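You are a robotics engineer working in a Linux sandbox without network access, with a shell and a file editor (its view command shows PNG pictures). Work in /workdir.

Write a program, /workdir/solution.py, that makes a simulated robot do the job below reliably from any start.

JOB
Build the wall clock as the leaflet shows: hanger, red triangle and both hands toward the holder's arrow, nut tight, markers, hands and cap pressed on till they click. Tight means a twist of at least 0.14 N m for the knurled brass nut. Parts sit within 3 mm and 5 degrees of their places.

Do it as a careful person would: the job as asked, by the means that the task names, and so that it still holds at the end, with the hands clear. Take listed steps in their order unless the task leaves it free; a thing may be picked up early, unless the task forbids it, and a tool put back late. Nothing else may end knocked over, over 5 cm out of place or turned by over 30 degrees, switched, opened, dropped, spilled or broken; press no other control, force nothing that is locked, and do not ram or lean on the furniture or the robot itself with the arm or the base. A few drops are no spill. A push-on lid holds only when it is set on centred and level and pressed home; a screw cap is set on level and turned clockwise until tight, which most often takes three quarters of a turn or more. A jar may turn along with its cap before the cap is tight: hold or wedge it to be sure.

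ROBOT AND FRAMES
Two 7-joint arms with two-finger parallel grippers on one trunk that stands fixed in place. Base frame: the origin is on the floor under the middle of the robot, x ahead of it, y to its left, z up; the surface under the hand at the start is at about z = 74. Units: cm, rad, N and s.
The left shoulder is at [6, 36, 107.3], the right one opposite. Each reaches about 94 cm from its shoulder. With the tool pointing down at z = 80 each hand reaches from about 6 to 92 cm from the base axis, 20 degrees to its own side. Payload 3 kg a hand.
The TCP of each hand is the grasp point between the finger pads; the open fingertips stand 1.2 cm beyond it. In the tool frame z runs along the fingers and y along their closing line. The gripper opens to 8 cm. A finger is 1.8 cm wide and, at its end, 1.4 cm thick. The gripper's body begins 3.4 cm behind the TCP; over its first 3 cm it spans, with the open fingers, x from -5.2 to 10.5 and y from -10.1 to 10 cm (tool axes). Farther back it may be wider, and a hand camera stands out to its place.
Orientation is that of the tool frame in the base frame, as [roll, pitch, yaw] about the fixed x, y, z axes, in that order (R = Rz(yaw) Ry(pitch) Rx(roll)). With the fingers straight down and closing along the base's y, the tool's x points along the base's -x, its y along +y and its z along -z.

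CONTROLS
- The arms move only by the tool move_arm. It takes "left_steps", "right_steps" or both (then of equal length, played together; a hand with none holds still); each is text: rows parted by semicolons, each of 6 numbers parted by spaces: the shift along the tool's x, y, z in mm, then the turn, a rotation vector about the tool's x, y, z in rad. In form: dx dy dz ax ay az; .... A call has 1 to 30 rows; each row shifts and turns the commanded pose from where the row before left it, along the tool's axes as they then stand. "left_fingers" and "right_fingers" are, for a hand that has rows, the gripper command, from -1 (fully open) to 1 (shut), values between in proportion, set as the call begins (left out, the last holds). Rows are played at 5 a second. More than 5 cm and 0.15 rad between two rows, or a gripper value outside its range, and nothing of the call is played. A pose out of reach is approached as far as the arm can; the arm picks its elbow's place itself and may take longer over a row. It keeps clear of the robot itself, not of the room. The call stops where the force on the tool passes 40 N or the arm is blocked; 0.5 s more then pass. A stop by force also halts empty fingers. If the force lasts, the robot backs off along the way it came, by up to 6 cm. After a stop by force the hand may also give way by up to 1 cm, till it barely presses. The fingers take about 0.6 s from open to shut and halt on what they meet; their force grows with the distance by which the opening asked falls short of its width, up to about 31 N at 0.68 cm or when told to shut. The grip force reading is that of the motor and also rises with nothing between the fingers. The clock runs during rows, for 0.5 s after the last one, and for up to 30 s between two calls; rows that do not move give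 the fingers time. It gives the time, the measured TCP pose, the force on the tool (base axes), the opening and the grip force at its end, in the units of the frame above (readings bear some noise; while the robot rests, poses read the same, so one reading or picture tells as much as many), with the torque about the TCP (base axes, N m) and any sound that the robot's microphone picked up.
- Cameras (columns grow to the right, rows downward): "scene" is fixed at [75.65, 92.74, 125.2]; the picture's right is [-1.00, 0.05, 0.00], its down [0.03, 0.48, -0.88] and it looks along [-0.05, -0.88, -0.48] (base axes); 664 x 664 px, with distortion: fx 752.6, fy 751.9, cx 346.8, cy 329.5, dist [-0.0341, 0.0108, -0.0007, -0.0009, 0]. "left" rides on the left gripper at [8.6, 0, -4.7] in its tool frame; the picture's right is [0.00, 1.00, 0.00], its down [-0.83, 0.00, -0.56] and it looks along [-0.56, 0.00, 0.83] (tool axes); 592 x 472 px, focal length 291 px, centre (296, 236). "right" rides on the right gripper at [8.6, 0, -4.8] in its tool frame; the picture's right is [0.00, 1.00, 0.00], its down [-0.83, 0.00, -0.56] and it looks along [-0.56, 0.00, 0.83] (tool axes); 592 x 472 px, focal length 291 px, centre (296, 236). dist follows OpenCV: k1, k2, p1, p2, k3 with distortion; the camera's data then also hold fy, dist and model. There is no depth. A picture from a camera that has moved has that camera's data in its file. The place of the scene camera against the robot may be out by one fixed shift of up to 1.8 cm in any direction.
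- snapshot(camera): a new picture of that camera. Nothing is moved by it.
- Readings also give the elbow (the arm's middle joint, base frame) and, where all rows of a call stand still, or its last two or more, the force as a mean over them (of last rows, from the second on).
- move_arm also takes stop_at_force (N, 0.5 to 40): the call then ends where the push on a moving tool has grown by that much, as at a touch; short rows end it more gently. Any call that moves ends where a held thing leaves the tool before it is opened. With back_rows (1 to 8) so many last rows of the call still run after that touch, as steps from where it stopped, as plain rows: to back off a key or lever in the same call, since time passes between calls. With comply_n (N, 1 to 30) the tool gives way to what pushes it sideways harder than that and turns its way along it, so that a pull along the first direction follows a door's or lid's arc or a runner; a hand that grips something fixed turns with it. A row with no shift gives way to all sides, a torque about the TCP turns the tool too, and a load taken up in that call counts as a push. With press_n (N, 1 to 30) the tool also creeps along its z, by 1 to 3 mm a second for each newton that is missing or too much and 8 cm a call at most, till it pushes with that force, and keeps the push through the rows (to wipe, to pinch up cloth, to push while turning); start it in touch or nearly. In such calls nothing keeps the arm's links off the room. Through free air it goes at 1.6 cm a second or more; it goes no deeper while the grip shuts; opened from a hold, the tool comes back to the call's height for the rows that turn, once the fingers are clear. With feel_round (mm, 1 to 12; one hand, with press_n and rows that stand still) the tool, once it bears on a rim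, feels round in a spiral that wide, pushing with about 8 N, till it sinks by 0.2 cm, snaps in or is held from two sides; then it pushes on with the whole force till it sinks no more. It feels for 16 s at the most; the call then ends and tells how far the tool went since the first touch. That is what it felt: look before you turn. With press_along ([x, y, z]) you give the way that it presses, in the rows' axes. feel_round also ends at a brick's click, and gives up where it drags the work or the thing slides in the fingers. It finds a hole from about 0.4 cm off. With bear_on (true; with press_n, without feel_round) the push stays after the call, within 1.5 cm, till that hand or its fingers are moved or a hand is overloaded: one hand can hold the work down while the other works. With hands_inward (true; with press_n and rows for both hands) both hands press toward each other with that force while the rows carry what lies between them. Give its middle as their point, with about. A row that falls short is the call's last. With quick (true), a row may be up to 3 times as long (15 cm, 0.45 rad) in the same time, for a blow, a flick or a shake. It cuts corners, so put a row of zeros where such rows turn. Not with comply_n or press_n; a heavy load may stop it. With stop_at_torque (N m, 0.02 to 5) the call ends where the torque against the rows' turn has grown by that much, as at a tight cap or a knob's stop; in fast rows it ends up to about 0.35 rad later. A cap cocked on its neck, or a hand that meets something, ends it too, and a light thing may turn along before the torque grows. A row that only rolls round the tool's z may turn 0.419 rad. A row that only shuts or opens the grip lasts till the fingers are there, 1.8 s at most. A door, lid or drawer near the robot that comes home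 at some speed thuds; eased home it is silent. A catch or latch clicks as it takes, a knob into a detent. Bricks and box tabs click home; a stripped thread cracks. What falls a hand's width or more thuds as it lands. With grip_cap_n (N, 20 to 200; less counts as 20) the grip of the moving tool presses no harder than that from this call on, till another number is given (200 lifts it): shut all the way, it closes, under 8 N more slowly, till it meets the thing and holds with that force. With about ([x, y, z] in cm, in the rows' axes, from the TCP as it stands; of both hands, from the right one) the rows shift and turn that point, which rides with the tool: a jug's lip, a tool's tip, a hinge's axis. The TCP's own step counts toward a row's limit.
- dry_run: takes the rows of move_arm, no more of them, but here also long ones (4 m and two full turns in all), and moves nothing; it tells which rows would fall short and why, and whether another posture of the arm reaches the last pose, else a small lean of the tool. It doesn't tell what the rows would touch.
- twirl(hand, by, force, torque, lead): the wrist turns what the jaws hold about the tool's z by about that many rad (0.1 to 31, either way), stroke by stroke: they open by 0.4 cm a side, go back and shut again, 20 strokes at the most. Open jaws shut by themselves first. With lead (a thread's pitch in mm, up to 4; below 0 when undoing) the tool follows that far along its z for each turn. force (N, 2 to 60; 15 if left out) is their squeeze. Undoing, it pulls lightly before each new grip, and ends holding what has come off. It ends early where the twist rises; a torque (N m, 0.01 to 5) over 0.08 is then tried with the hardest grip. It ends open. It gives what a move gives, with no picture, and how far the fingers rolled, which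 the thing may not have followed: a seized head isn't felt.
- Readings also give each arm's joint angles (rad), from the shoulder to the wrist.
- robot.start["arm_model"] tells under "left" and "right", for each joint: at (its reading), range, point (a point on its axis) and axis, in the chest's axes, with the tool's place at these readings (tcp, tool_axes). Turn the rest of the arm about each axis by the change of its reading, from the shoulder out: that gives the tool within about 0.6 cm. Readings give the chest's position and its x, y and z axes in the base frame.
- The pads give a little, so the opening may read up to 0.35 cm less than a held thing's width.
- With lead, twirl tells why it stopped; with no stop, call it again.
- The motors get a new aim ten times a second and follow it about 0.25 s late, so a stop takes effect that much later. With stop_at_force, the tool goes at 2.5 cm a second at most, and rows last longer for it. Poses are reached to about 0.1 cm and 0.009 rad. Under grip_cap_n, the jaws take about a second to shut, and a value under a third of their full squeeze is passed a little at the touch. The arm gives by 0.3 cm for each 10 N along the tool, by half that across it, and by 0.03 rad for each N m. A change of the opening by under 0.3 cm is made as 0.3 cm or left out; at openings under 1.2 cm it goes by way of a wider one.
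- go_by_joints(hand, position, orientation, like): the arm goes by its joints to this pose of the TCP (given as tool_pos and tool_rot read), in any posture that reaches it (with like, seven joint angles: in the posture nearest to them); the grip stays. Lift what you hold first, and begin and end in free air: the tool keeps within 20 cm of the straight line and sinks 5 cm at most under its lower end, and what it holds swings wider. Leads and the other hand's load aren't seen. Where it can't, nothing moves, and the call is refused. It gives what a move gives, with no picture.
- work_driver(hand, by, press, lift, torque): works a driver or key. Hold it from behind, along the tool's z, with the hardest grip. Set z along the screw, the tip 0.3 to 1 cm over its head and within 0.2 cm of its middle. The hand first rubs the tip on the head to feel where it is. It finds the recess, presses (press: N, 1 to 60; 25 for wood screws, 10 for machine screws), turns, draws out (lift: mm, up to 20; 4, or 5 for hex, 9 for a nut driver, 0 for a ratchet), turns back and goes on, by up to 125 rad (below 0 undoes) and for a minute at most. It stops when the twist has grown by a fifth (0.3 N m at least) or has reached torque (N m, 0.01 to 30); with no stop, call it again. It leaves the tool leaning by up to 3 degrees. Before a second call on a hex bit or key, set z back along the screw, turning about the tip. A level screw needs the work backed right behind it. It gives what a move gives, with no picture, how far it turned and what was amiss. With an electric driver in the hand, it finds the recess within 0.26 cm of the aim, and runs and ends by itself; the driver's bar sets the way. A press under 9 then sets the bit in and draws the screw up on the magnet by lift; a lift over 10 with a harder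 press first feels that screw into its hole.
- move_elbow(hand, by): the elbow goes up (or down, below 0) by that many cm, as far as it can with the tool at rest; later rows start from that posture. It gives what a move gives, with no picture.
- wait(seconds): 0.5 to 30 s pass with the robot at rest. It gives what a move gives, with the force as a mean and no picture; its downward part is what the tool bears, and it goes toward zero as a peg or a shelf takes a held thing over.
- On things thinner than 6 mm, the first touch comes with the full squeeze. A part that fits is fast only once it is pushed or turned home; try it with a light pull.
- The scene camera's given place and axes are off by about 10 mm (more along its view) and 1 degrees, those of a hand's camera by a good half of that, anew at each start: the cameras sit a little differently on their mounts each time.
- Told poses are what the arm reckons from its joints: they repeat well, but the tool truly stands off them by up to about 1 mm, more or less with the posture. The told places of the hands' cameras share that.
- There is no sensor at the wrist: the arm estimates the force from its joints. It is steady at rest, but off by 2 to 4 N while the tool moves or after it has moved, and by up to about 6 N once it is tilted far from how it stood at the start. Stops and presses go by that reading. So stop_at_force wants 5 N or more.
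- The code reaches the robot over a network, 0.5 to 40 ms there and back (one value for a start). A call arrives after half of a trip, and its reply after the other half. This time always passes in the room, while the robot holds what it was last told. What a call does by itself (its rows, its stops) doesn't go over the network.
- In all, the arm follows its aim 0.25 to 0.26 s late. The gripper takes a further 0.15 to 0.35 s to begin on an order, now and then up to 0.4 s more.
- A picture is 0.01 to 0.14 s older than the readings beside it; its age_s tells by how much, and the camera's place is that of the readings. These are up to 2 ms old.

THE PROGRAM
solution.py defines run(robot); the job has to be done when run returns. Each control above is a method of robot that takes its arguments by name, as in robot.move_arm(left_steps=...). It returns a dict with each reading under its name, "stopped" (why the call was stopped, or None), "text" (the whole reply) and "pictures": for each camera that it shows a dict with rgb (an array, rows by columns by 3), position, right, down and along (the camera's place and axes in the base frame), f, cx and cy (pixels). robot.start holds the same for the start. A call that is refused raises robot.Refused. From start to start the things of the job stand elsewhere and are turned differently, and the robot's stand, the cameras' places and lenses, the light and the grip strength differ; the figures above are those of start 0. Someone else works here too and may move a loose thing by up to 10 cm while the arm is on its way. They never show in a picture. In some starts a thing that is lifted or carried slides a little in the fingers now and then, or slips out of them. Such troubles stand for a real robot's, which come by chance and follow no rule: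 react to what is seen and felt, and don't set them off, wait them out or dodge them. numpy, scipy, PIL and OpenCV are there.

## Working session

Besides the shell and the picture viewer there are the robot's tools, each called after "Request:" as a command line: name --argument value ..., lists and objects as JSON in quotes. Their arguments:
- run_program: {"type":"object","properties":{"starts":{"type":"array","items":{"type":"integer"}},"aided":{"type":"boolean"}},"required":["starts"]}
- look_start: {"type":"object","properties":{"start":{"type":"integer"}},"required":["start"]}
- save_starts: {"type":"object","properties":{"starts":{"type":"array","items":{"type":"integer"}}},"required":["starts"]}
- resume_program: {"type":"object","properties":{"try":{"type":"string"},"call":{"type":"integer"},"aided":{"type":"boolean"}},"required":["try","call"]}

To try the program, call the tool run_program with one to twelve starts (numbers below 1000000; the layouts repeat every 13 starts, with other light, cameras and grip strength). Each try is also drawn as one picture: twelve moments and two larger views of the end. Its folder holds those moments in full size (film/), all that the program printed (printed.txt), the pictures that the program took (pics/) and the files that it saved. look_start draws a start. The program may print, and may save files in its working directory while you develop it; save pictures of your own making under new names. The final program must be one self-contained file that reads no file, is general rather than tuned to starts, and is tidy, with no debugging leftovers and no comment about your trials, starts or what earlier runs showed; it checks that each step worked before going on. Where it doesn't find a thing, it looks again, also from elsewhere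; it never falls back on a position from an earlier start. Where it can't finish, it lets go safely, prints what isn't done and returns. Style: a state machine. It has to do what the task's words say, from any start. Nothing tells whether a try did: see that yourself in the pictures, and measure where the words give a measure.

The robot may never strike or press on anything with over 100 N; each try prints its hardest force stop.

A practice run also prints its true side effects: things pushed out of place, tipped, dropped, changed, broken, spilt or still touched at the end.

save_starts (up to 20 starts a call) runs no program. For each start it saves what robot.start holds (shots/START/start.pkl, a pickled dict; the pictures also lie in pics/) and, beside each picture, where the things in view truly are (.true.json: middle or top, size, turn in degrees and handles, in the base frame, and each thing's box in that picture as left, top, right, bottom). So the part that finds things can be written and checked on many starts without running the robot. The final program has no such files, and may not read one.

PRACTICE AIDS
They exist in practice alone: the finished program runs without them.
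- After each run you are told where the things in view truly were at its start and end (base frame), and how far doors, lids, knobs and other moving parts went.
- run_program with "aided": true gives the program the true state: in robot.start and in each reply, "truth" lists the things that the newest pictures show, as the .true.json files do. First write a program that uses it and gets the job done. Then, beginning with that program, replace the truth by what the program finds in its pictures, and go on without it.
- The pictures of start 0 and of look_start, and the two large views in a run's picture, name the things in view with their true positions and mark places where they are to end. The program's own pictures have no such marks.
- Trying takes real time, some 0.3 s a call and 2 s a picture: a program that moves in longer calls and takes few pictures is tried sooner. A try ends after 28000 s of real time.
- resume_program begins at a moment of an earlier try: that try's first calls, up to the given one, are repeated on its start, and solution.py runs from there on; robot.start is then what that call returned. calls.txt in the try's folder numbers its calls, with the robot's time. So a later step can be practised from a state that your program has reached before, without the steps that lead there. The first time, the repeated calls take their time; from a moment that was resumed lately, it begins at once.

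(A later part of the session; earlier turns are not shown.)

```bash
cd /workdir; head -c 29000 src/p8*.py
```

```text
# -------------------------------------------------------------------------- the state machine

# Views of the holder for calibration: azimuth from the arm's own, distance, lean, roll, aside.
CALIBRATION_VIEWS = {
    "left": [(-0.3, 22, 0.35, 0.3, 0), (0, 24, 0.8, 0, -0.2), (0, 20, 0.4, 0, 0), (0, 28, 0.1, 0, 0),
             (0.8, 22, 0.3, 0, 0), (1.6, 22, 0.5, 0, 0), (1.6, 25, 0.1, -0.2, 0), (2.4, 24, 0, 0.2, 0),
             (3.14, 22, -0.2, 0, 0), (3.14, 28, 0, 0, 0)],
    "right": [(0.3, 22, 0.45, -0.3, 0), (0, 24, 0.8, 0, -0.2), (0, 20, 0.4, 0, 0), (0, 28, 0.4, 0, 0),
              (-0.8, 22, 0.4, 0.2, 0), (-1.6, 25, 0.1, 0.3, 0), (-2.4, 26, -0.2, 0.2, 0),
              (-3.14, 25, -0.35, 0, 0), (-3.14, 28, -0.2, 0, 0)]}
OVERVIEWS = {"left": [(64, 34), (70, 46), (70, 22)], "right": [(66, -10), (68, -24), (62, 2)]}
RASTER = [np.array([x, y, 0.0]) for y in (4, -18, 26, -40, 48) for x in (62, 82)]
# Offsets toward the hand's camera and across; a slide along its line of sight is hard to see.
PECKS = [(0, 0), (0, 0), (0.13, 0), (-0.13, 0), (0.26, 0), (-0.26, 0), (0, 0.1), (0, -0.1), (0.39, 0), (-0.39, 0)]
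POCKET_PECKS = [(0, 0), (0, 0), *circle(0.09, count=4)[:, :2], *circle(0.17, count=6)[:, :2]]
NUT_STROKE, FREE_THREAD = 4.3, 28.0
NUT_FLATS = 1.99                          # the opening reads less where the pads lie flat on the nut
PATIENCE = 24                             # troubles that one step may have


class State(Enum):
    """Each state is the method of Job with that name; it returns the state that follows."""
    CALIBRATE = "calibrate"
    SURVEY = "survey"
    FIND_PART = "find_part"
    PICK_PART = "pick_part"
    CARRY_PART = "carry_part"
    FIT_PART = "fit_part"
    CHECK_PART = "check_part"
    CHECK_MOVEMENT = "check_movement"
    LAY_DOWN = "lay_down"
    DRAG_PART = "drag_part"
    PRESS_MARKERS = "press_markers"
    LIFT_DIAL = "lift_dial"
    SEAT_DIAL = "seat_dial"
    PUT_BACK_DIAL = "put_back_dial"
    CHECK_DIAL = "check_dial"
    TURN_DIAL = "turn_dial"
    RUN_DOWN_NUT = "run_down_nut"
    TIGHTEN_NUT = "tighten_nut"
    INSPECT = "inspect"
    RECOVER = "recover"
    NEXT_STEP = "next_step"
    DONE = "done"


@dataclass
class Step:
    """A step of the leaflet, the state that takes it up, and what is known while it lasts."""
    name: str
    state: State
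    part: Part = None
    troubles: int = 0
    hints: tuple = ()                     # where its part was last seen, the latest first
    spots: tuple = ()                     # where its part was gone for so far
    tried: tuple = ()                     # the hand's poses in the grasps so far
    askew: np.ndarray = None              # the part's pose where it sits badly on its seat
    misfits: int = 0                      # how often it did so since it last lay on the table
    holes: list = None                    # that the part may go to
    hole: int = None                      # that it is going to
    azimuth: float = 0.0                  # of the hand that sets it on
    clicked: bool = False

    def attempts(self, pose):
        return sum(gap(spot, pose) < 1.2 for spot in self.spots)


def put(part, **known):
    return [Step(part.name, State.FIND_PART, part, **known) for _ in part.holes]


def put_nut(**known):
    return [*put(NUT, **known), Step("running the nut down", State.RUN_DOWN_NUT),
            Step("aligning the dial", State.CHECK_DIAL)]


def leaflet():
    return [Step("finding the holder", State.CALIBRATE), Step("finding the parts", State.SURVEY),
            *put(MOVEMENT), *put(SPACER), Step("dial", State.LIFT_DIAL),
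            *put(WASHER), *put_nut(), Step("tightening the nut", State.TIGHTEN_NUT),
            *put(GOLD), Step("pressing the gold markers", State.PRESS_MARKERS),
            *put(WHITE), Step("pressing the white markers", State.PRESS_MARKERS),
            *put(HOUR), *put(MINUTE), *put(CAP), Step("last inspection", State.INSPECT)]


class Job:
    def __init__(self, robot):
        self.link = Link(robot)
        self.arms = self.left, self.right = Arm(self.link, "left"), Arm(self.link, "right")
        self.left.other, self.right.other = self.right, self.left
        self.bench = Bench()
        self.steps = leaflet()
        self.stale = True                 # the stock has to be looked at anew
        self.grasp = None                 # the latest that was planned
        self.hold = None                  # of the part in a hand
        self.cradle = self.first_cradle = None        # while the dial is carried, and as it was lifted
        self.unpressed = []               # (marker, hole) of those that have not clicked yet
        self.nut_turned = 0.0
        self.faults = []                  # what can't be mended

    @property
    def step(self):
        return self.steps[0]

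    def run(self, state=State.CALIBRATE):
        troubles = (Trouble, self.link.robot.Refused)
        while state is not State.DONE:
            try:
                state = getattr(self, state.value)()
            except troubles as trouble:
                print(f"{self.step.name}: {trouble}")
                self.step.troubles += 1
                state = State.RECOVER if self.step.troubles <= PATIENCE + 3 else State.DONE
        for arm in self.arms:
            with suppress(*troubles):
                arm.withdraw()
                arm.park()
        undone = self.faults + [step.name for step in self.steps]
        print("not done: " + ", ".join(undone) if undone else "the clock is built")

    def next_step(self):
        self.steps.pop(0)
        return self.step.state if self.steps else State.DONE

    def again(self):
        return self.step.state if self.step.troubles <= PATIENCE else State.DONE

    def recover(self):
        """Gets the hands safe after trouble, and decides where to go on."""
        step, hold = self.step, self.hold
        self.stale = True
        if self.cradle is not None:
            return State.SEAT_DIAL if step.troubles % 3 and step.troubles <= PATIENCE else State.PUT_BACK_DIAL
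        if hold is not None and hold.firm:
            hold.arm.rise(1.5)
            return State.CARRY_PART if step.troubles % 3 and step.troubles <= PATIENCE else State.LAY_DOWN
        if hold is not None:
            step.hints, self.hold = (hold.pose, *step.hints[:1]), None
            if step.holes and step.troubles <= PATIENCE and gap(hold.pose, self.bench.seat(step.part, step.hole)) < 1.5:
                hold.arm.rise(4)
                return State.CHECK_MOVEMENT if step.part is MOVEMENT else State.CHECK_PART
        for arm in self.arms:
            with suppress(Trouble):
                arm.withdraw()
        return self.again()

    # ------------------------------------------------------------------------------- looking

    def overviews(self, arm):
        """Views from high above the table, each from another place."""
        for x, y in OVERVIEWS[arm.side]:
            arm.alone().travel(arm.viewpoint((x, y, 0), 44, 0), opening=8)
            yield arm.look()

    def search(self, arm, finder, top):
        """Looks for a thing with a top of that height till finder(view, near, radius) sees it."""
        sightings = (finder(view, view.middle(top), 30) for view in self.overviews(arm))
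        return next((pose for pose in sightings if pose is not None), None)

    def views_of(self, arm, place, distance, slant=None):
        """A view of a place from above, and one at a slant, along an azimuth or against it."""
        room, outward = self.bench.room(), arm.outward(place)
        turn = 0.9 * arm.sign + (0 if slant is None else wrap(slant - outward - 0.9 * arm.sign, np.pi))
        for azimuth, lean in ((outward, 0.6), (outward + turn, 0.0)):
            pose = arm.viewpoint(place, distance, azimuth, lean)
            pose = pose if arm.reaches(pose) else arm.viewpoint(place, distance, azimuth + np.pi * arm.sign, lean)
            arm.alone().travel(moved(pose, up=max(0, room.headroom(hand_balls(pose, 8), 2))), opening=8)
            yield arm.look()

    def calibrate(self):
        """Finds the holder with each arm, and from it how the arm's camera sits."""
        for arm in self.arms:
            holder = self.search(arm, find_holder, HOLDER_TOP)
            if holder is None:
                raise Trouble("the holder is not in sight")
            mount, holder[2], views = np.r_[0, 0, holder[2] - HOLDER_TOP, 0, 0, 0], HOLDER_TOP, []
            for k, (azimuth, distance, *slant) in enumerate(CALIBRATION_VIEWS[arm.side]):
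                arm.travel(arm.viewpoint(holder, distance, arm.outward(holder) + azimuth, *slant),
                           opening=(8, 5.5, 3, 1.5)[k % 4], rest=4)
                views.append(arm.look())
            mount, holder, support = calibrate(views, holder, mount + arm.mount)
            if support < 0.7:
                raise Trouble(f"the {arm.side} camera could not be calibrated")
            if arm is self.left:
                self.bench.holder = level((*holder[:2], HOLDER_TOP), holder[5])
            arm.mount, arm.shift = mount, arm.shift + (self.bench.holder - holder)[:3]
        return State.NEXT_STEP

    def survey(self):
        for tray in (BOARD, BLOCK):
            if tray not in self.bench.trays:
                self.survey_trays(tray)
        return State.NEXT_STEP

    def survey_dial(self):
        dial, bench = self.search(self.left, find_dial, DIAL_STAND), self.bench
        if dial is None:
            raise Trouble("the dial is not in sight on its stand")
        bench.stand = dial if bench.dial is None else moved(bench.stand, (dial - bench.dial)[:3])
        bench.dial = dial

    def survey_movement(self):
        self.survey_dial()
        self.bench.stock[MOVEMENT] = []
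        pose = self.search(self.left, find_movement, 0)
        pose = None if pose is None else self.examine(self.left, MOVEMENT, pose)
        self.bench.stock[MOVEMENT] = [] if pose is None else [pose]

    def survey_trays(self, wanted):
        for view in self.overviews(self.right):
            if wanted in [tray for tray in (BOARD, BLOCK) if self.bench.take_stock(view, tray)]:
                return
        raise Trouble(f"the {wanted.name} is not in sight")

    def sightings(self, part, spots, looks):
        """The poses of what looks like a loose part round some spots."""
        for spot in (np.r_[spot[:2], 0] for spot in spots):
            arm = min(self.arms, key=lambda arm: gap(arm.shoulder, spot))
            for view in islice(self.views_of(arm, spot - 3 * heading(arm.outward(spot)), 26), looks):
                poses = (self.examine(arm, part, place) for place in self.bench.suspects(view, part, spot)[:3])
                yield from (pose for pose in poses if pose is not None)

    def search_stray(self, part):
        """Looks where a part was last seen, then all over.  What could not be had before comes last."""
        step, doubtful = self.step, []
        trays = [pose for tray, pose in self.bench.trays.items() if tray is part.tray]
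        for spots, looks, trust in ((step.hints[:1], 2, 0), (step.hints[1:], 1, 5), (trays + RASTER, 1, np.inf)):
            for pose in self.sightings(part, spots, looks):
                if step.attempts(pose) < 2:
                    return pose
                doubtful.append(pose)
            if doubtful and min(map(step.attempts, doubtful)) < trust:
                return min(doubtful, key=step.attempts)
        step.troubles += 5
        raise Trouble(f"the {part.name} is nowhere in sight")

    def examine(self, arm, part, place):
        """The pose of a loose part near a place, if a close look shows one."""
        across = bearing(thing_axes(place)[:, 0]) + np.pi / 2 if part.pointer else None
        views, best, merit = list(self.views_of(arm, place, 14 + 1.5 * part.extent, across)), None, 0.0
        for pose, score in self.bench.strays(views, part, place, 1.5, fine=True)[:4]:
            pose = face_hanger(views, pose) if part is MOVEMENT else pose
            if pose is not None and score > 0.25:
                pose, support = measure(views, part, pose)
                score = scan(views, part, [pose], 0)[1]
                worth = support + score + 0.5 * points_so(views, part, pose)
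                if support > 0.6 and score > 0.3 and worth > merit:
                    best, merit = pose, worth + 0.08
        return best

    # ---------------------------------------------------------------- the parts that are pinched

    def seats(self):
        return {hole: self.bench.seat(self.step.part, hole) for hole in self.step.holes}

    def find_part(self):
        step, part, bench = self.step, self.step.part, self.bench
        pose, step.askew = step.askew, None
        step.holes = [hole for hole in part.holes if hole not in bench.filled]
        if pose is None and (self.stale or part not in bench.stock):
            if part is MOVEMENT:
                self.survey_movement()
            else:
                self.survey_trays(part.tray)
            self.stale = False
        stuck = False
        if pose is None and len(bench.stock[part]) >= len(step.holes):
            pose, step.holes = bench.stock[part][0], step.holes[:1]
        elif pose is None:
            pose = self.search_stray(part)
            stuck = step.attempts(pose) % 4 == 3
            if part is NUT and step.hints and thing_axes(pose)[:, 2] @ thing_axes(step.hints[0])[:, 2] < 0:
                pose = turned_over(part, pose)        # it looks alike both ways up
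        step.hole, step.clicked = step.holes[0], False
        step.hints, step.spots = (pose, *step.hints[:1]), (*step.spots, pose)
        arms, room = self.arms if part is MOVEMENT else self.arms[::-1], bench.room(without=pose)
        self.grasp = None if stuck else choose_grasp(room, arms, part, pose, self.seats(), step.tried)
        if self.grasp is None:
            return State.DRAG_PART
        step.tried += (self.grasp.hand,)
        return State.PICK_PART

    def drag_part(self):
        """Draws a part into the open under a fingertip."""
        step, pose = self.step, self.step.hints[0]
        arm, hand, shift = choose_drag(self.bench.room(without=pose), self.arms, step.part, pose)
        arm.travel(moved(hand, up=1.5), opening=0, grip_cap_n=SOFT_GRIP)
        arm.graze(hand[2], 0.5)
        arm.nudge(0.12)
        self.link.follow({arm: [moved(arm.pose, shift)]}, step=0.25, stop_at_force=15)
        arm.rise(4)
        arm.open(2)
        step.hints, step.troubles, self.stale = (moved(pose, shift), pose), step.troubles + 1, True
        return self.again()

    def pick_part(self):
        grasp, part, arm = self.grasp, self.step.part, self.grasp.hold.arm
        arm.alone().travel(moved(grasp.hand, grasp.way, up=3), opening=grasp.opening)
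        views, spread = [arm.look()], (0.2, 0.2, 0.03, 0, 0, 0.1 * bool(part.blade))
        pose, support = fit(views, part.shape, grasp.pose, spread)
        if support < 0.7:
            pose, score = scan(views, part, [grasp.pose], 1.0)
            if score < 0.2 or gap(pose, grasp.pose) > 0.7:
                raise Trouble(f"the {part.name} is no longer where it was")
        arm.go(moved(grasp.hand, grasp.way + (pose - grasp.pose)[:3]), step=1.5, rest=2)
        views.append(arm.look())
        pose, support = fit(views, part.shape, pose, spread)
        if support < 0.5:
            raise Trouble(f"the {part.name} is no longer where it was")
        hand = moved(grasp.hand, (pose - grasp.pose)[:3])
        arm.approach(moved(hand, up=0.4 * grasp.grazing))
        if grasp.grazing and arm.graze(hand[2], 0.4 * part.flat) and not part.flat:
            arm.nudge(-0.1)
        arm.grip(opening=grasp.hold.width - 0.38 if part is SPACER else 0)      # rubber has to stay round
        self.hold = Hold(arm, part, grasp.hold.width, arm.pose, pose)
        self.bench.stock[part] = [other for other in self.bench.stock[part] if other is not grasp.pose]
        self.hold.check()
        arm.go(moved(arm.pose, grasp.way), step=1)
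        self.hold.check()
        return State.CARRY_PART if self.step.misfits < 2 else State.LAY_DOWN

    def aim(self, height, aside=(0, 0)):
        """The hand's pose that holds the part at a height above its seat."""
        seat = self.bench.seat(self.step.part, self.step.hole)
        if self.step.part.body:                   # it may have caught by its corners
            seat[5] += (0, -0.015, 0.015)[self.step.troubles % 3]
        hand = self.hold.hand_for(moved(seat, up=height), self.step.azimuth)
        return moved(hand, rotation(0, 0, hand[3]) @ (*aside, 0))

    def take_aim(self, height, aside=(0, 0)):
        """Measures the held part and its seat in one picture, and lines them up."""
        hold, lean = self.hold, self.hold.lean
        view = hold.arm.look()
        hold.look(view)
        self.bench.sight(view)
        if abs(hold.lean - lean) > 0.2:
            raise Trouble(f"the {hold.part.name} has turned in the fingers")
        hold.arm.go(self.aim(height, aside), step=0.8, rest=2)

    def above_seat(self):
        self.hold.check()
        return self.hold.pose[2] - self.bench.seat(self.step.part, self.step.hole)[2]

    def carry_part(self):
        step, hold, room = self.step, self.hold, self.bench.room()
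        for hole, hand in islice(placements(room, hold, self.seats()), 6):
            if hold.arm.could_go(moved(hand, up=4), hand):
                step.hole, step.azimuth = hole, hand[3]
                hold.arm.go(*low_route(room, hold, self.aim(step.part.entry + 2)), step=2.5, rest=2)
                for height in (0.5, 0.25):
                    self.take_aim(step.part.entry + height)
                return State.FIT_PART
        return State.LAY_DOWN

    def fit_part(self):
        """Lowers the part.  Where it catches, one with a bore feels round; another is tried beside the spot."""
        step, part, hold, arm = self.step, self.step.part, self.hold, self.hold.arm
        idle, self.link.sounds = arm.load, ""
        goal, enough = part.sink
        bored = not (part.pin or part.body)
        for k, aside in enumerate(PECKS[:4] if bored else POCKET_PECKS if part.body else PECKS):
            if k and bored:
                arm.feel(0.25, 8)
            elif k:
                hold.sag(np.clip(self.above_seat() - part.entry, 0, 0.5))
                arm.rise(0.4)
                self.take_aim(self.above_seat() - 0.1, aside)
            if self.above_seat() >= enough:
                arm.sink(self.above_seat() - goal)
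            if self.above_seat() < max(enough, goal + 0.2):
                break
        else:
            raise Trouble(f"the {part.name} does not go on")
        if part.pointer and not self.link.clicked():
            hold.look(arm.look())
            if abs(wrap(hold.pose[5] - self.bench.seat(part)[5])) > 0.04:
                raise Trouble(f"the {part.name} has turned in the fingers")
        if part.clicks:
            arm.press(idle, 26)
        step.clicked = self.link.clicked()
        arm.ease(idle)
        hold.release()
        self.hold = None
        arm.rise(part.entry + 2.5)
        return State.CHECK_MOVEMENT if part is MOVEMENT else State.CHECK_PART

    def check_part(self):
        step, part, bench, arm = self.step, self.step.part, self.bench, self.grasp.hold.arm
        view = arm.look()
        bench.sight(view)
        pose = find_on_seat([view], part, bench.seat(part, step.hole))
        if pose is None:
            views = list(self.views_of(arm, bench.seat(part, step.hole), 17))
            bench.sight(views[0])
            pose = find_on_seat(views, part, bench.seat(part, step.hole), anyhow=True)
        seat = bench.seat(part, step.hole)
        if pose is None:
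            step.hints = (seat, *step.hints[:1])
            raise Trouble(f"the {part.name} is not on its seat")
        if not step.clicked and (part.clicks or pose[2] - seat[2] > part.resting + 0.45 or tilt_of(pose) > 0.2):
            step.askew, step.misfits = pose, step.misfits + 1
            raise Trouble(f"the {part.name} is not down on its seat")
        if part.blade and abs(wrap(pose[5] - bench.holder[5])) > np.radians(5):
            self.faults.append(f"the {part.name} toward the arrow: it has clicked on askew")
        if bench.dial_on:
            bench.fitted.append((part, step.hole))
        if part.pin and not step.clicked:
            self.unpressed.append((part, step.hole))
        return State.NEXT_STEP

    def check_movement(self):
        seat = self.bench.seat(MOVEMENT)
        views = list(self.views_of(self.grasp.hold.arm, seat, 21))
        pose, support = fit(views, IN_POCKET, seat, (0.3, 0.3, 0.3, 0.05, 0.05, 0.1), ROUGH)
        if support < 0.5 or gap(pose, seat) > 0.3 or pose[2] > seat[2] + 0.3 or tilt_of(pose) > 0.06:
            self.step.hints = (seat, *self.step.hints[:1])
            raise Trouble("the movement is not down in its pocket")
        self.bench.movement = level((*pose[:2], POCKET_FLOOR), pose[5])
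        return State.NEXT_STEP

    def lay_down(self):
        """Lays the held part on the table, to take it anew."""
        hold, room = self.hold, self.bench.room()
        hand = resting_place(room, hold, self.step.troubles)
        hold.arm.go(*low_route(room, hold, moved(hand, up=1.5)), step=2.5, rest=2)
        hold.arm.sink(1.55)
        self.step.hints = (hold.pose, *self.step.hints[:1])
        hold.release()
        self.hold = None
        hold.arm.rise(4)
        self.step.troubles, self.step.misfits = self.step.troubles + 1, 0
        return self.again()

    def press_markers(self):
        """Presses the markers home with a fingertip, each till it clicks."""
        arm, bench = self.left.alone(), self.bench
        arm.travel(arm.viewpoint(bench.dial, 20, arm.outward(bench.dial), 0.35), opening=0, grip_cap_n=FULL_GRIP)
        if not bench.sight(arm.look()):
            raise Trouble("the dial is not on its seat")
        while self.unpressed:
            part, hole = self.unpressed[0]
            seat = bench.seat(part, hole)
            touch = hand_pose(seat[:3] + (part.height + tip_depth(0)) * UP, arm.outward(seat))
            arm.travel(moved(touch, up=1.2), above=9.3)
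            idle, self.link.sounds = arm.load, ""
            arm.sink(1.9, 8)
            if abs(arm.pose[2] - touch[2]) > 0.45:
                bench.fitted.remove(self.unpressed.pop(0))
                self.step.troubles += 1
                self.steps.insert(0, Step(part.name, State.FIND_PART, part, hints=(seat,)))
                raise Trouble("it is not down in its hole")
            clicked = arm.press(idle, 28)
            arm.rise(1.5)
            if not clicked and self.step.troubles % 3 < 2:    # silent under three such pushes, it was home before
                raise Trouble("a marker did not click")
            self.step.troubles += not clicked
            self.unpressed.pop(0)
        return State.NEXT_STEP

    # ------------------------------------------------------------------------------ the dial

    def reach_under_rim(self, arm, cradle, slack, up=0.0):
        hand, bench = cradle.pose(arm, slack, up), self.bench
        arm.travel(moved(hand, up=5), above=9.5, opening=cradle.OPENINGS[arm.side])
        if gap(sight_dial(arm, bench.dial), bench.dial) > 1.2:
            raise Trouble("the dial is no longer where it was")
        arm.approach(hand, 0.5)

    def lift_dial(self):
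        left, right, bench = self.left, self.right, self.bench
        if bench.dial_on:
            return State.CHECK_DIAL
        self.survey_dial()
        left.go(left.viewpoint(moved(bench.dial, (-3, 0, 0)), 24, np.pi / 2))
        bench.dial = sight_dial(left, bench.dial)
        push, cradle = dial_grasp(self.arms, bench.dial, bench.dial_turn())
        self.reach_under_rim(right.alone(), cradle, 0 if push.any() else 2, -0.3)
        if push.any():
            toward = push / np.linalg.norm(push)
            start = left.wound(hand_pose(bench.dial[:3] - 11.5 * toward, bearing(toward)))
            left.travel(moved(start, up=4), above=9.5, opening=4)
            left.approach(start, 0.5)
            left.go(moved(start, push + 1.33 * toward), step=0.25)
            left.go(moved(start, push), step=1)
            bench.dial = moved(bench.dial, push)
        self.reach_under_rim(left, cradle, 2, -0.3)
        dial = cradle.look(bench.dial)
        cradle.middle, bench.dial = dial[:3], level(dial, dial[5])
        self.cradle, self.first_cradle = cradle, copy(cradle)
        cradle.move(cradle.poses(up=-0.3), step=0.4)
        return State.SEAT_DIAL

    def shift_dial(self, shift, line, lean=Cradle.LEAN, **options):
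        bench, cradle = self.bench, self.cradle
        bench.dial = level(bench.dial[:3] + shift, bench.dial[5] + line - cradle.line)
        cradle.sweep(cradle.middle + shift, line, lean, **options)

    def raise_dial(self):
        cradle = self.cradle
        self.shift_dial((DIAL_STAND + 3 - cradle.middle[2]) * UP, cradle.line, cradle.lean, step=0.5)

    def seat_dial(self):
        """Threads the dial onto the shaft, looking at it before each of the shaft's steps."""
        bench, cradle = self.bench, self.cradle
        self.raise_dial()
        if cradle.look(bench.dial)[2] < bench.dial[2] - 1:
            raise Trouble("the dial did not come up")
        self.shift_dial(np.r_[(bench.movement - bench.dial)[:2], 0], np.clip(cradle.line + bench.dial_turn(), *SEATED_LINES))
        for underside in (SHAFT_TIP + 0.8, SHAFT_TIP + 0.3, SHAFT_SLEEVE + 0.3, SHAFT_BRASS + 0.3, SHAFT_BRASS - 0.8):
            bench.dial = seen = cradle.look(bench.dial)
            cradle.seesaw += 0.6 * DIAL_RADIUS * thing_axes(seen)[:, 2] @ heading(cradle.line)
            self.shift_dial(bench.movement[:3] + underside * UP - on(seen, -DIAL_THICK * UP),
                            np.clip(cradle.line + bench.dial_turn(), *SEATED_LINES), step=0.3, stop_at_force=14)
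        if cradle.look(bench.dial)[2] > bench.dial[2] + 0.4:
            raise Trouble("the dial has caught on the shaft")
        bench.dial[2], bench.dial_on, self.cradle = DIAL_SEAT, True, None
        cradle.set_down(DIAL_SEAT)
        cradle.leave()
        return State.CHECK_DIAL

    def put_back_dial(self):
        cradle, first = self.cradle, self.first_cradle
        self.raise_dial()
        self.shift_dial(np.r_[(first.middle - cradle.middle)[:2], 0], first.line, first.lean)
        self.bench.dial[2], self.cradle = DIAL_STAND, None
        cradle.set_down(DIAL_STAND)
        cradle.leave()
        return self.again()

    def check_dial(self):
        arm, bench = self.left.alone(), self.bench
        arm.travel(arm.viewpoint(bench.dial, 20, arm.pose[3], 0.2))
        dial, support = fit([arm.look()], dial_shape(), bench.dial, (0.5, 0.5, 0.5, 0.05, 0.05, 0.2), (12,) + ROUGH)
        if support < 0.45 or dial[2] > DIAL_SEAT + 0.3 or gap(dial, bench.movement) > 0.4:
            raise Trouble("the dial is not down on the shaft")
        bench.dial = level((*dial[:2], DIAL_SEAT), dial[5])
        return State.NEXT_STEP if abs(bench.dial_turn()) < 0.025 else State.TURN_DIAL

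    def turn_dial(self):
        """Turns the dial on the shaft, stroke by stroke, till its triangle points at the arrow."""
        bench, cradle = self.bench, Cradle(self.arms, self.bench.dial, SEATED_LINES.mean(), touch=Cradle.RAMP)
        for arm in self.arms:
            self.reach_under_rim(arm, cradle, 1.5)
        for _ in range(22):
            bench.dial[5] = cradle.look(bench.dial)[5]
            turn = np.clip(bench.dial_turn(), -np.ptp(SEATED_LINES), np.ptp(SEATED_LINES))
            if abs(turn) < 0.014:
                cradle.leave()
                return State.CHECK_DIAL
            cradle.line = SEATED_LINES.mean() - turn / 2
            cradle.move(cradle.poses(1.2, 0.1), step=1)
            cradle.settle((0.1, 0), (0.1, 0.5))
            cradle.line += turn
            bench.dial[5] += turn
            cradle.settle((0.1, 0.5))
            cradle.set_down(DIAL_SEAT)
        raise Trouble("the dial does not turn")

    # -------------------------------------------------------------------------------- the nut

    def reach_for_nut(self):
        """Brings the left hand over the nut; returns its pose round it, wound fully back."""
        arm, bench = self.left.alone(), self.bench
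        azimuth = arm.outward(bench.dial) + 4.8
        arm.travel(hand_pose(bench.dial[:3] + 6.5 * UP, azimuth), opening=3.2)
        if not bench.sight(arm.look()):
            raise Trouble("the dial is not on its seat")
        return hand_pose(bench.dial[:3] + (0.4 + tip_depth(0)) * UP, azimuth)

    def take_nut(self, hand, force):
        arm = self.left
        arm.twist(arm.pose[3] - hand[3], 0.41)
        arm.approach(hand, 0.6)
        arm.grip(force)
        if not 1.7 < arm.opening < 2.4:
            raise Trouble("the nut is not between the fingers")

    def run_down_nut(self):
      
```

```bash
cd /workdir; sed -n '/def run_down_nut/,$p' src/p8*.py; cat src/dev.py; cat tmp/drop.py; cat tmp/st.sh tmp/lg.sh tmp/cv.py
```

```text
    def run_down_nut(self):
        """Spins the nut down the thread till about a turn is left."""
        arm, hand = self.left, self.reach_for_nut()
        while self.nut_turned < FREE_THREAD:
            self.take_nut(hand, SOFT_GRIP)
            arm.twist(NUT_STROKE, 0.3)
            arm.open(3.2)
            self.nut_turned += NUT_STROKE
        arm.rise(5)
        return State.NEXT_STEP

    def tighten_nut(self):
        """Turns the nut on till it has twice resisted hard enough to pry the jaws apart."""
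        arm, hand, pried = self.left, self.reach_for_nut(), 0
        for _ in range(8):
            if pried < 2:
                self.take_nut(hand, WRENCH_GRIP)
                pried += self.wrench(arm)
                arm.open(3.2)
        arm.rise(5)
        if not pried and self.step.troubles < PATIENCE:
            self.bench.fitted.remove((NUT, None))
            self.step.troubles, self.nut_turned = self.step.troubles + 6, 0.0
            self.steps[:0] = put_nut(askew=turned_over(NUT, self.bench.seat(NUT)))
            raise Trouble("it spins without taking the thread, so it is turned over")
        if pried < 2 or not self.bench.sight(arm.look()):
            raise Trouble("the nut does not come tight")
        if abs(wrap(self.bench.dial[5] - self.bench.holder[5] + POCKET_PLAY)) > 0.047:
            self.take_nut(hand - [0, 0, 0, 2.5, 0, 0], FULL_GRIP)
            arm.twist(-2.5, 0.2)
            self.steps.insert(0, Step("aligning the dial", State.CHECK_DIAL))
            self.steps[1].troubles += 3
            raise Trouble("it has turned along with the nut")
        return State.NEXT_STEP

    def wrench(self, arm):
        """One stroke.  To pry the jaws off the nut's flats takes more than 0.14 N m, even with a weak grip."""
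        least = arm.opening
        for _ in range(int(NUT_STROKE / 0.14)):
            arm.twist(0.14, 0.14)
            least = min(least, arm.opening)
            if least < NUT_FLATS and arm.opening > least + 0.05:
                return True
        return False

    def inspect(self):
        """Looks over the finished clock."""
        bench = self.bench
        views = list(self.views_of(self.arms[self.step.troubles % 2], bench.dial, 22))
        if not bench.sight(views[0]) or abs(wrap(bench.dial[5] - bench.holder[5])) > np.radians(5):
            raise Trouble("the dial does not point at the arrow")
        for part, hole in bench.fitted:
            if (part.pin or part is CAP) and find_on_seat(views, part, bench.seat(part, hole)) is None:
                raise Trouble(f"a {part.name} is not in its place")
        minute, support = fit(views, MINUTE.shape, bench.seat(MINUTE), (0.05, 0.05, 0.15, 0.02, 0.02, 0.1))
        if support < 0.35 or abs(wrap(minute[5] - bench.holder[5])) > np.radians(5):
            raise Trouble("the minute hand does not point at the arrow")
        return State.NEXT_STEP


def run(robot):
    Job(robot).run()


# ============================================================ development harness
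import pickle, base64, traceback, sys
np.set_printoptions(precision=2, suppress=True, linewidth=200)
_LOG = open('log.txt', 'w')
_N = {'calls': 0, 'pics': 0, 'truth': None}
_print = print
_SEEN = {}
VERBOSE = False
def HOOK(job, name): return None
def log(*a):
    _LOG.write(' '.join(str(x) for x in a) + '\n'); _LOG.flush()
def print(*a):
    log('PRINT', *a); _print(*[str(x)[:150] for x in a])
def _deg(p): return np.r_[p[:3], np.degrees(p[3:])]
class _Robot:
    def __init__(s, r): s.r = r; s.start = r.start; s.Refused = r.Refused; s.last = r.start
    def move_arm(s, **k):
        r = s.r.move_arm(**k); _N['calls'] += 1; s.last = r
        o = {a: (np.round(b, 2) if not isinstance(b, str) else b) for a, b in k.items() if not a.endswith('steps') and a != 'press_along'}
        for h in ('left', 'right'):
            if h + '_steps' in k:
                log('   #%d' % _N['calls'], h[0], k[h + '_steps'].count(';') + 1, np.array(r[h + '_tool_pos']) - 74 * UP, 'F', np.array(r[h + '_wrist_force']), 'tz', r[h + '_wrist_torque'][2], 'op', r[h + '_opening'], r[h + '_grasp_force'],
                    *['%s=%s' % (a.replace('_fingers', ''), b) for a, b in o.items()], *(['STOP ' + r['stopped'][:130]] if r['stopped'] else []), *(['HEARD ' + str(r['heard'])] if r.get('heard') else []),
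                    *[str(v) for a, v in r.items() if 'first touch' in a], *(['Q', np.round(r[h + '_joint angles'], 1)] if abs(r[h + '_joint angles'][2]) > 1 or 'short' in r['text'] else []), *['SHORT ' + l[:110] for l in r['text'].split('\n') if 'short' in l][:1])
        return r
    def snapshot(s, **k):
        r = s.r.snapshot(**k); _N['calls'] += 1; _N['truth'] = r.get('truth'); return r
    def __getattr__(s, n):
        def f(**k):
            _N['calls'] += 1
            try: r = getattr(s.r, n)(**k)
            except s.Refused as e: log('   REFUSED', n, str(e)[:200]); raise
            log('   #%d' % _N['calls'], n, r['text'][:170] if n == 'dry_run' else (r['stopped'], k['hand'], np.round(r[k['hand'] + '_joint angles'], 1))); return r
        return f
_follow = Link.follow
def follow(self, paths, *a, **k):
    r = _follow(self, paths, *a, **k)
    if len(paths) == 1 and k.get('step', 9) < 0.9:
        for arm, ps in paths.items(): log('      err', _deg(arm.pose - ps[-1]))
    return r
Link.follow = follow
_look = Arm.look
def look(self):
    v = _look(self); _N['pics'] += 1; v.n = _N['pics']
    d = dict(v.__dict__); d['rgb'] = np.round(v.rgb * v.white).astype(np.uint8); d['truth'] = _N['truth']; d.pop('free')
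    ok, d['rgb'] = cv2.imencode('.png', d['rgb'][..., ::-1])
    pickle.dump(d, open('v%03d.pkl' % v.n, 'wb'))
    log('   LOOK v%03d' % v.n, self.side, _deg(v.hand))
    for t in _N['truth'] or []:
        L = _SEEN.setdefault(t['name'], [])
        if not any(np.linalg.norm(np.subtract(c, t['centre'])) < 0.6 for c in L):
            if v.n > 23 or L and 'marker' not in t['name']: log('   MOVED', t['name'], t['centre'], t['yaw'], t['tilt'])
            L.append(t['centre'])
    return v
Arm.look = look
_fit = fit
_FITS = []
def fit(views, shape, pose, spread, *a, **k):
    p, s = _fit(views, shape, pose, spread, *a, **k)
    who = sys._getframe(1).f_code.co_name
    _FITS.append(([v.n for v in views], who, shape.__dict__, p))
    t = ''
    if _N['truth']:
        T = min(_N['truth'], key=lambda t: gap(t['centre'], p))
        if gap(T['centre'], p) < 1.5: t = 'T %s %s %s %s' % (T['name'].split()[-1], T['centre'], T['yaw'], T['tilt'])
    if who != 'measure':
        log('   FIT', who, [v.n for v in views], _deg(p), 'd', _deg(p - pose), '%.2f' % s, t)
    return p, s
def _T(p):
    if not _N['truth']: return ''
    T = min(_N['truth'], key=lambda t: gap(t['centre'], p))
    return 'T %s %s %s %s' % (T['name'].split()[-1], T['centre'], T['yaw'], T['tilt']) if gap(T['centre'], p) < 2.5 else ''
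_measure = measure
def measure(views, part, pose):
    p, s = _measure(views, part, pose); log('   MEAS', [v.n for v in views], _deg(p), 'd', _deg(p - pose), '%.2f' % s, _T(p)); return p, s
_scan = scan
def scan(views, part, poses, radius):
    p, s = _scan(views, part, poses, radius); who = sys._getframe(1).f_code.co_name
    if who != 'find_stock' and (radius < 3 or s > 0.15): log('   SCAN', who, [v.n for v in views], _deg(p), '%.2f' % s, _T(p))
    return p, s
_choose = choose_grasp
def choose_grasp(room, arms, part, pose, seats, tried):
    import time; t = time.process_time()
    g = _choose(room, arms, part, pose, seats, tried)
    if g is None: log('   GRASP none'); return g
    log('   GRASP', g.hold.arm.side, _deg(g.hand), 'lean after %.2f' % g.hold.lean, 'w', g.hold.width, g.opening, g.way, 'cpu %.1f' % (time.process_time() - t)); return g
_cal = calibrate
def calibrate(*a):
    m, h, s = _cal(*a); log('   CAL', _deg(m), _deg(h), '%.2f' % s); return m, h, s
def _wrap(name):
    f = getattr(Job, name)
    def g(self):
        log('STATE', name, self.step.name, 'call', _N['calls'], 't', self.link.reply['t'])
        r, rep = self.link.robot, self.link.reply
        self.link.robot = None; self.link.reply = {k: v for k, v in rep.items() if k not in ('pictures', 'truth', 'arm_model')}
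        import io
        class P(pickle.Pickler):
            def persistent_id(s, o):
                if isinstance(o, (Part, Tray)): return ('part', o.name)
                if isinstance(o, State): return ('state', o.name)
                if isinstance(o, type) and o.__name__ in ('Job', 'Arm', 'Link', 'Hold', 'Step', 'Bench', 'Cradle', 'Grasp'): return ('cls', o.__name__)
        b = io.BytesIO()
        try:
            P(b).dump((name, dict(_N, truth=None), self)); open('state%04d.pkl' % _N['calls'], 'wb').write(b.getvalue())
        except Exception as e: log('nopickle', e)
        self.link.robot, self.link.reply = r, rep
        if _N['calls'] > 2400: log('PRINT LIMIT'); return State.DONE
        if STOP and STOP in name + ' ' + self.step.name: return State.DONE
        return HOOK(self, name) or f(self)
    setattr(Job, name, g)
for _s in State:
    if _s.value not in ('done', 'next_step'): _wrap(_s.value)
def run(robot):
    import io
    r = _Robot(robot)
    try:
        if RESUMES and robot.start['t'] > 1:
            global STOP
            STOP, RESUME = RESUMES[min(RESUMES, key=lambda t: abs(t - robot.start['t']))]
            class U(pickle.Unpickler):
                def persistent_load(s, i):
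                    if i[0] == 'part': return [p for p in globals().values() if isinstance(p, (Part, Tray)) and p.name == i[1]][0]
                    return State[i[1]] if i[0] == 'state' else globals()[i[1]]
            name, n, job = U(io.BytesIO(base64.b64decode(RESUME))).load()
            _N.update(n); fresh = Job(r)
            for k, v in fresh.__dict__.items(): job.__dict__.setdefault(k, v)
            job.link.robot = r; job.run(State(name))
        else: Job(r).run()
    except Exception:
        log(traceback.format_exc()); _print(traceback.format_exc()[-600:])
    pickle.dump(_FITS, open('fits.pkl', 'wb'))
_DROPS = {'movement': 1, 'red spacer': 1, 'washer': 1, 'nut': 1, 'gold marker': 2, 'white marker': 3, 'hour hand': 1, 'minute hand': 1, 'cap': 1}
def HOOK(job, name):
    step = job.step
    if name == 'carry_part' and not getattr(step, 'dropped', 0):
        step.dropped = 1
        done = job.__dict__.setdefault('drops', {})
        if done.get(step.name, 0) >= _DROPS[step.name]: return None
        done[step.name] = done.get(step.name, 0) + 1
        rng = np.random.default_rng(int(abs(job.link.reply['t'] * 100)))
        hold, room = job.hold, job.bench.room()
        for hole, hand in islice(placements(room, hold, job.seats()), 1):
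            step.hole, step.azimuth = hole, hand[3]
            way = low_route(room, hold, job.aim(step.part.entry + 2))
            k = rng.integers(2, len(way))
            hold.arm.go(*way[:k], step=2.5, rest=0)
            log('PRINT INJECT', step.name, k, len(way), _deg(hold.pose))
            hold.arm.open(hold.width + 1.0)
            raise Trouble('injected drop')
    if name == 'recover' and step.troubles > PATIENCE and step.part in (GOLD, WHITE, HOUR, MINUTE):
        log('PRINT SKIPPED', step.name)
        for arm in job.arms: arm.withdraw()
        job.hold = None
        return State.DONE
#!/bin/bash
# st.sh run  : states and prints of a run
for d in /workdir/runs/$1*; do echo "== $d $(grep STATE $d/log.txt | tail -1)"; grep -n "PRINT\|Error\|SHORT\|thud\|left the" $d/log.txt | cut -c1-${2:-170}; done
#!/bin/bash
# lg.sh dir from to : condensed log
sed -n "$2,$3p" /workdir/runs/$1/log.txt | grep -v "^      err\|LOOK\|SCAN find_stray \[[0-9]*\] \|FIT sight\|FIT find_board\|dry_run" | cut -c1-${4:-190}
# cv.py run cols S r x y z views... : crops about a place, with the last fit overlaid unless suffix n
exec(open('/workdir/tmp/h.py').read())
run,cols,S,r=sys.argv[1],int(sys.argv[2]),float(sys.argv[3]),int(sys.argv[4]); P=np.array(sys.argv[5:8],float)
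try: F=fits(run)
except Exception: F=[]
ims=[]
for a in sys.argv[8:]:
    n=int(a.rstrip('nm')); v=ld(run,n)
    it=[(s,p) for ns,who,s,p in F if n in ns][-1:]
    ims.append(draw(v,[] if a[-1] in 'nm' else it,crop=(P,r) if r else None,S=S,mask=a[-1]=='m'))
save(ims,cols)
```

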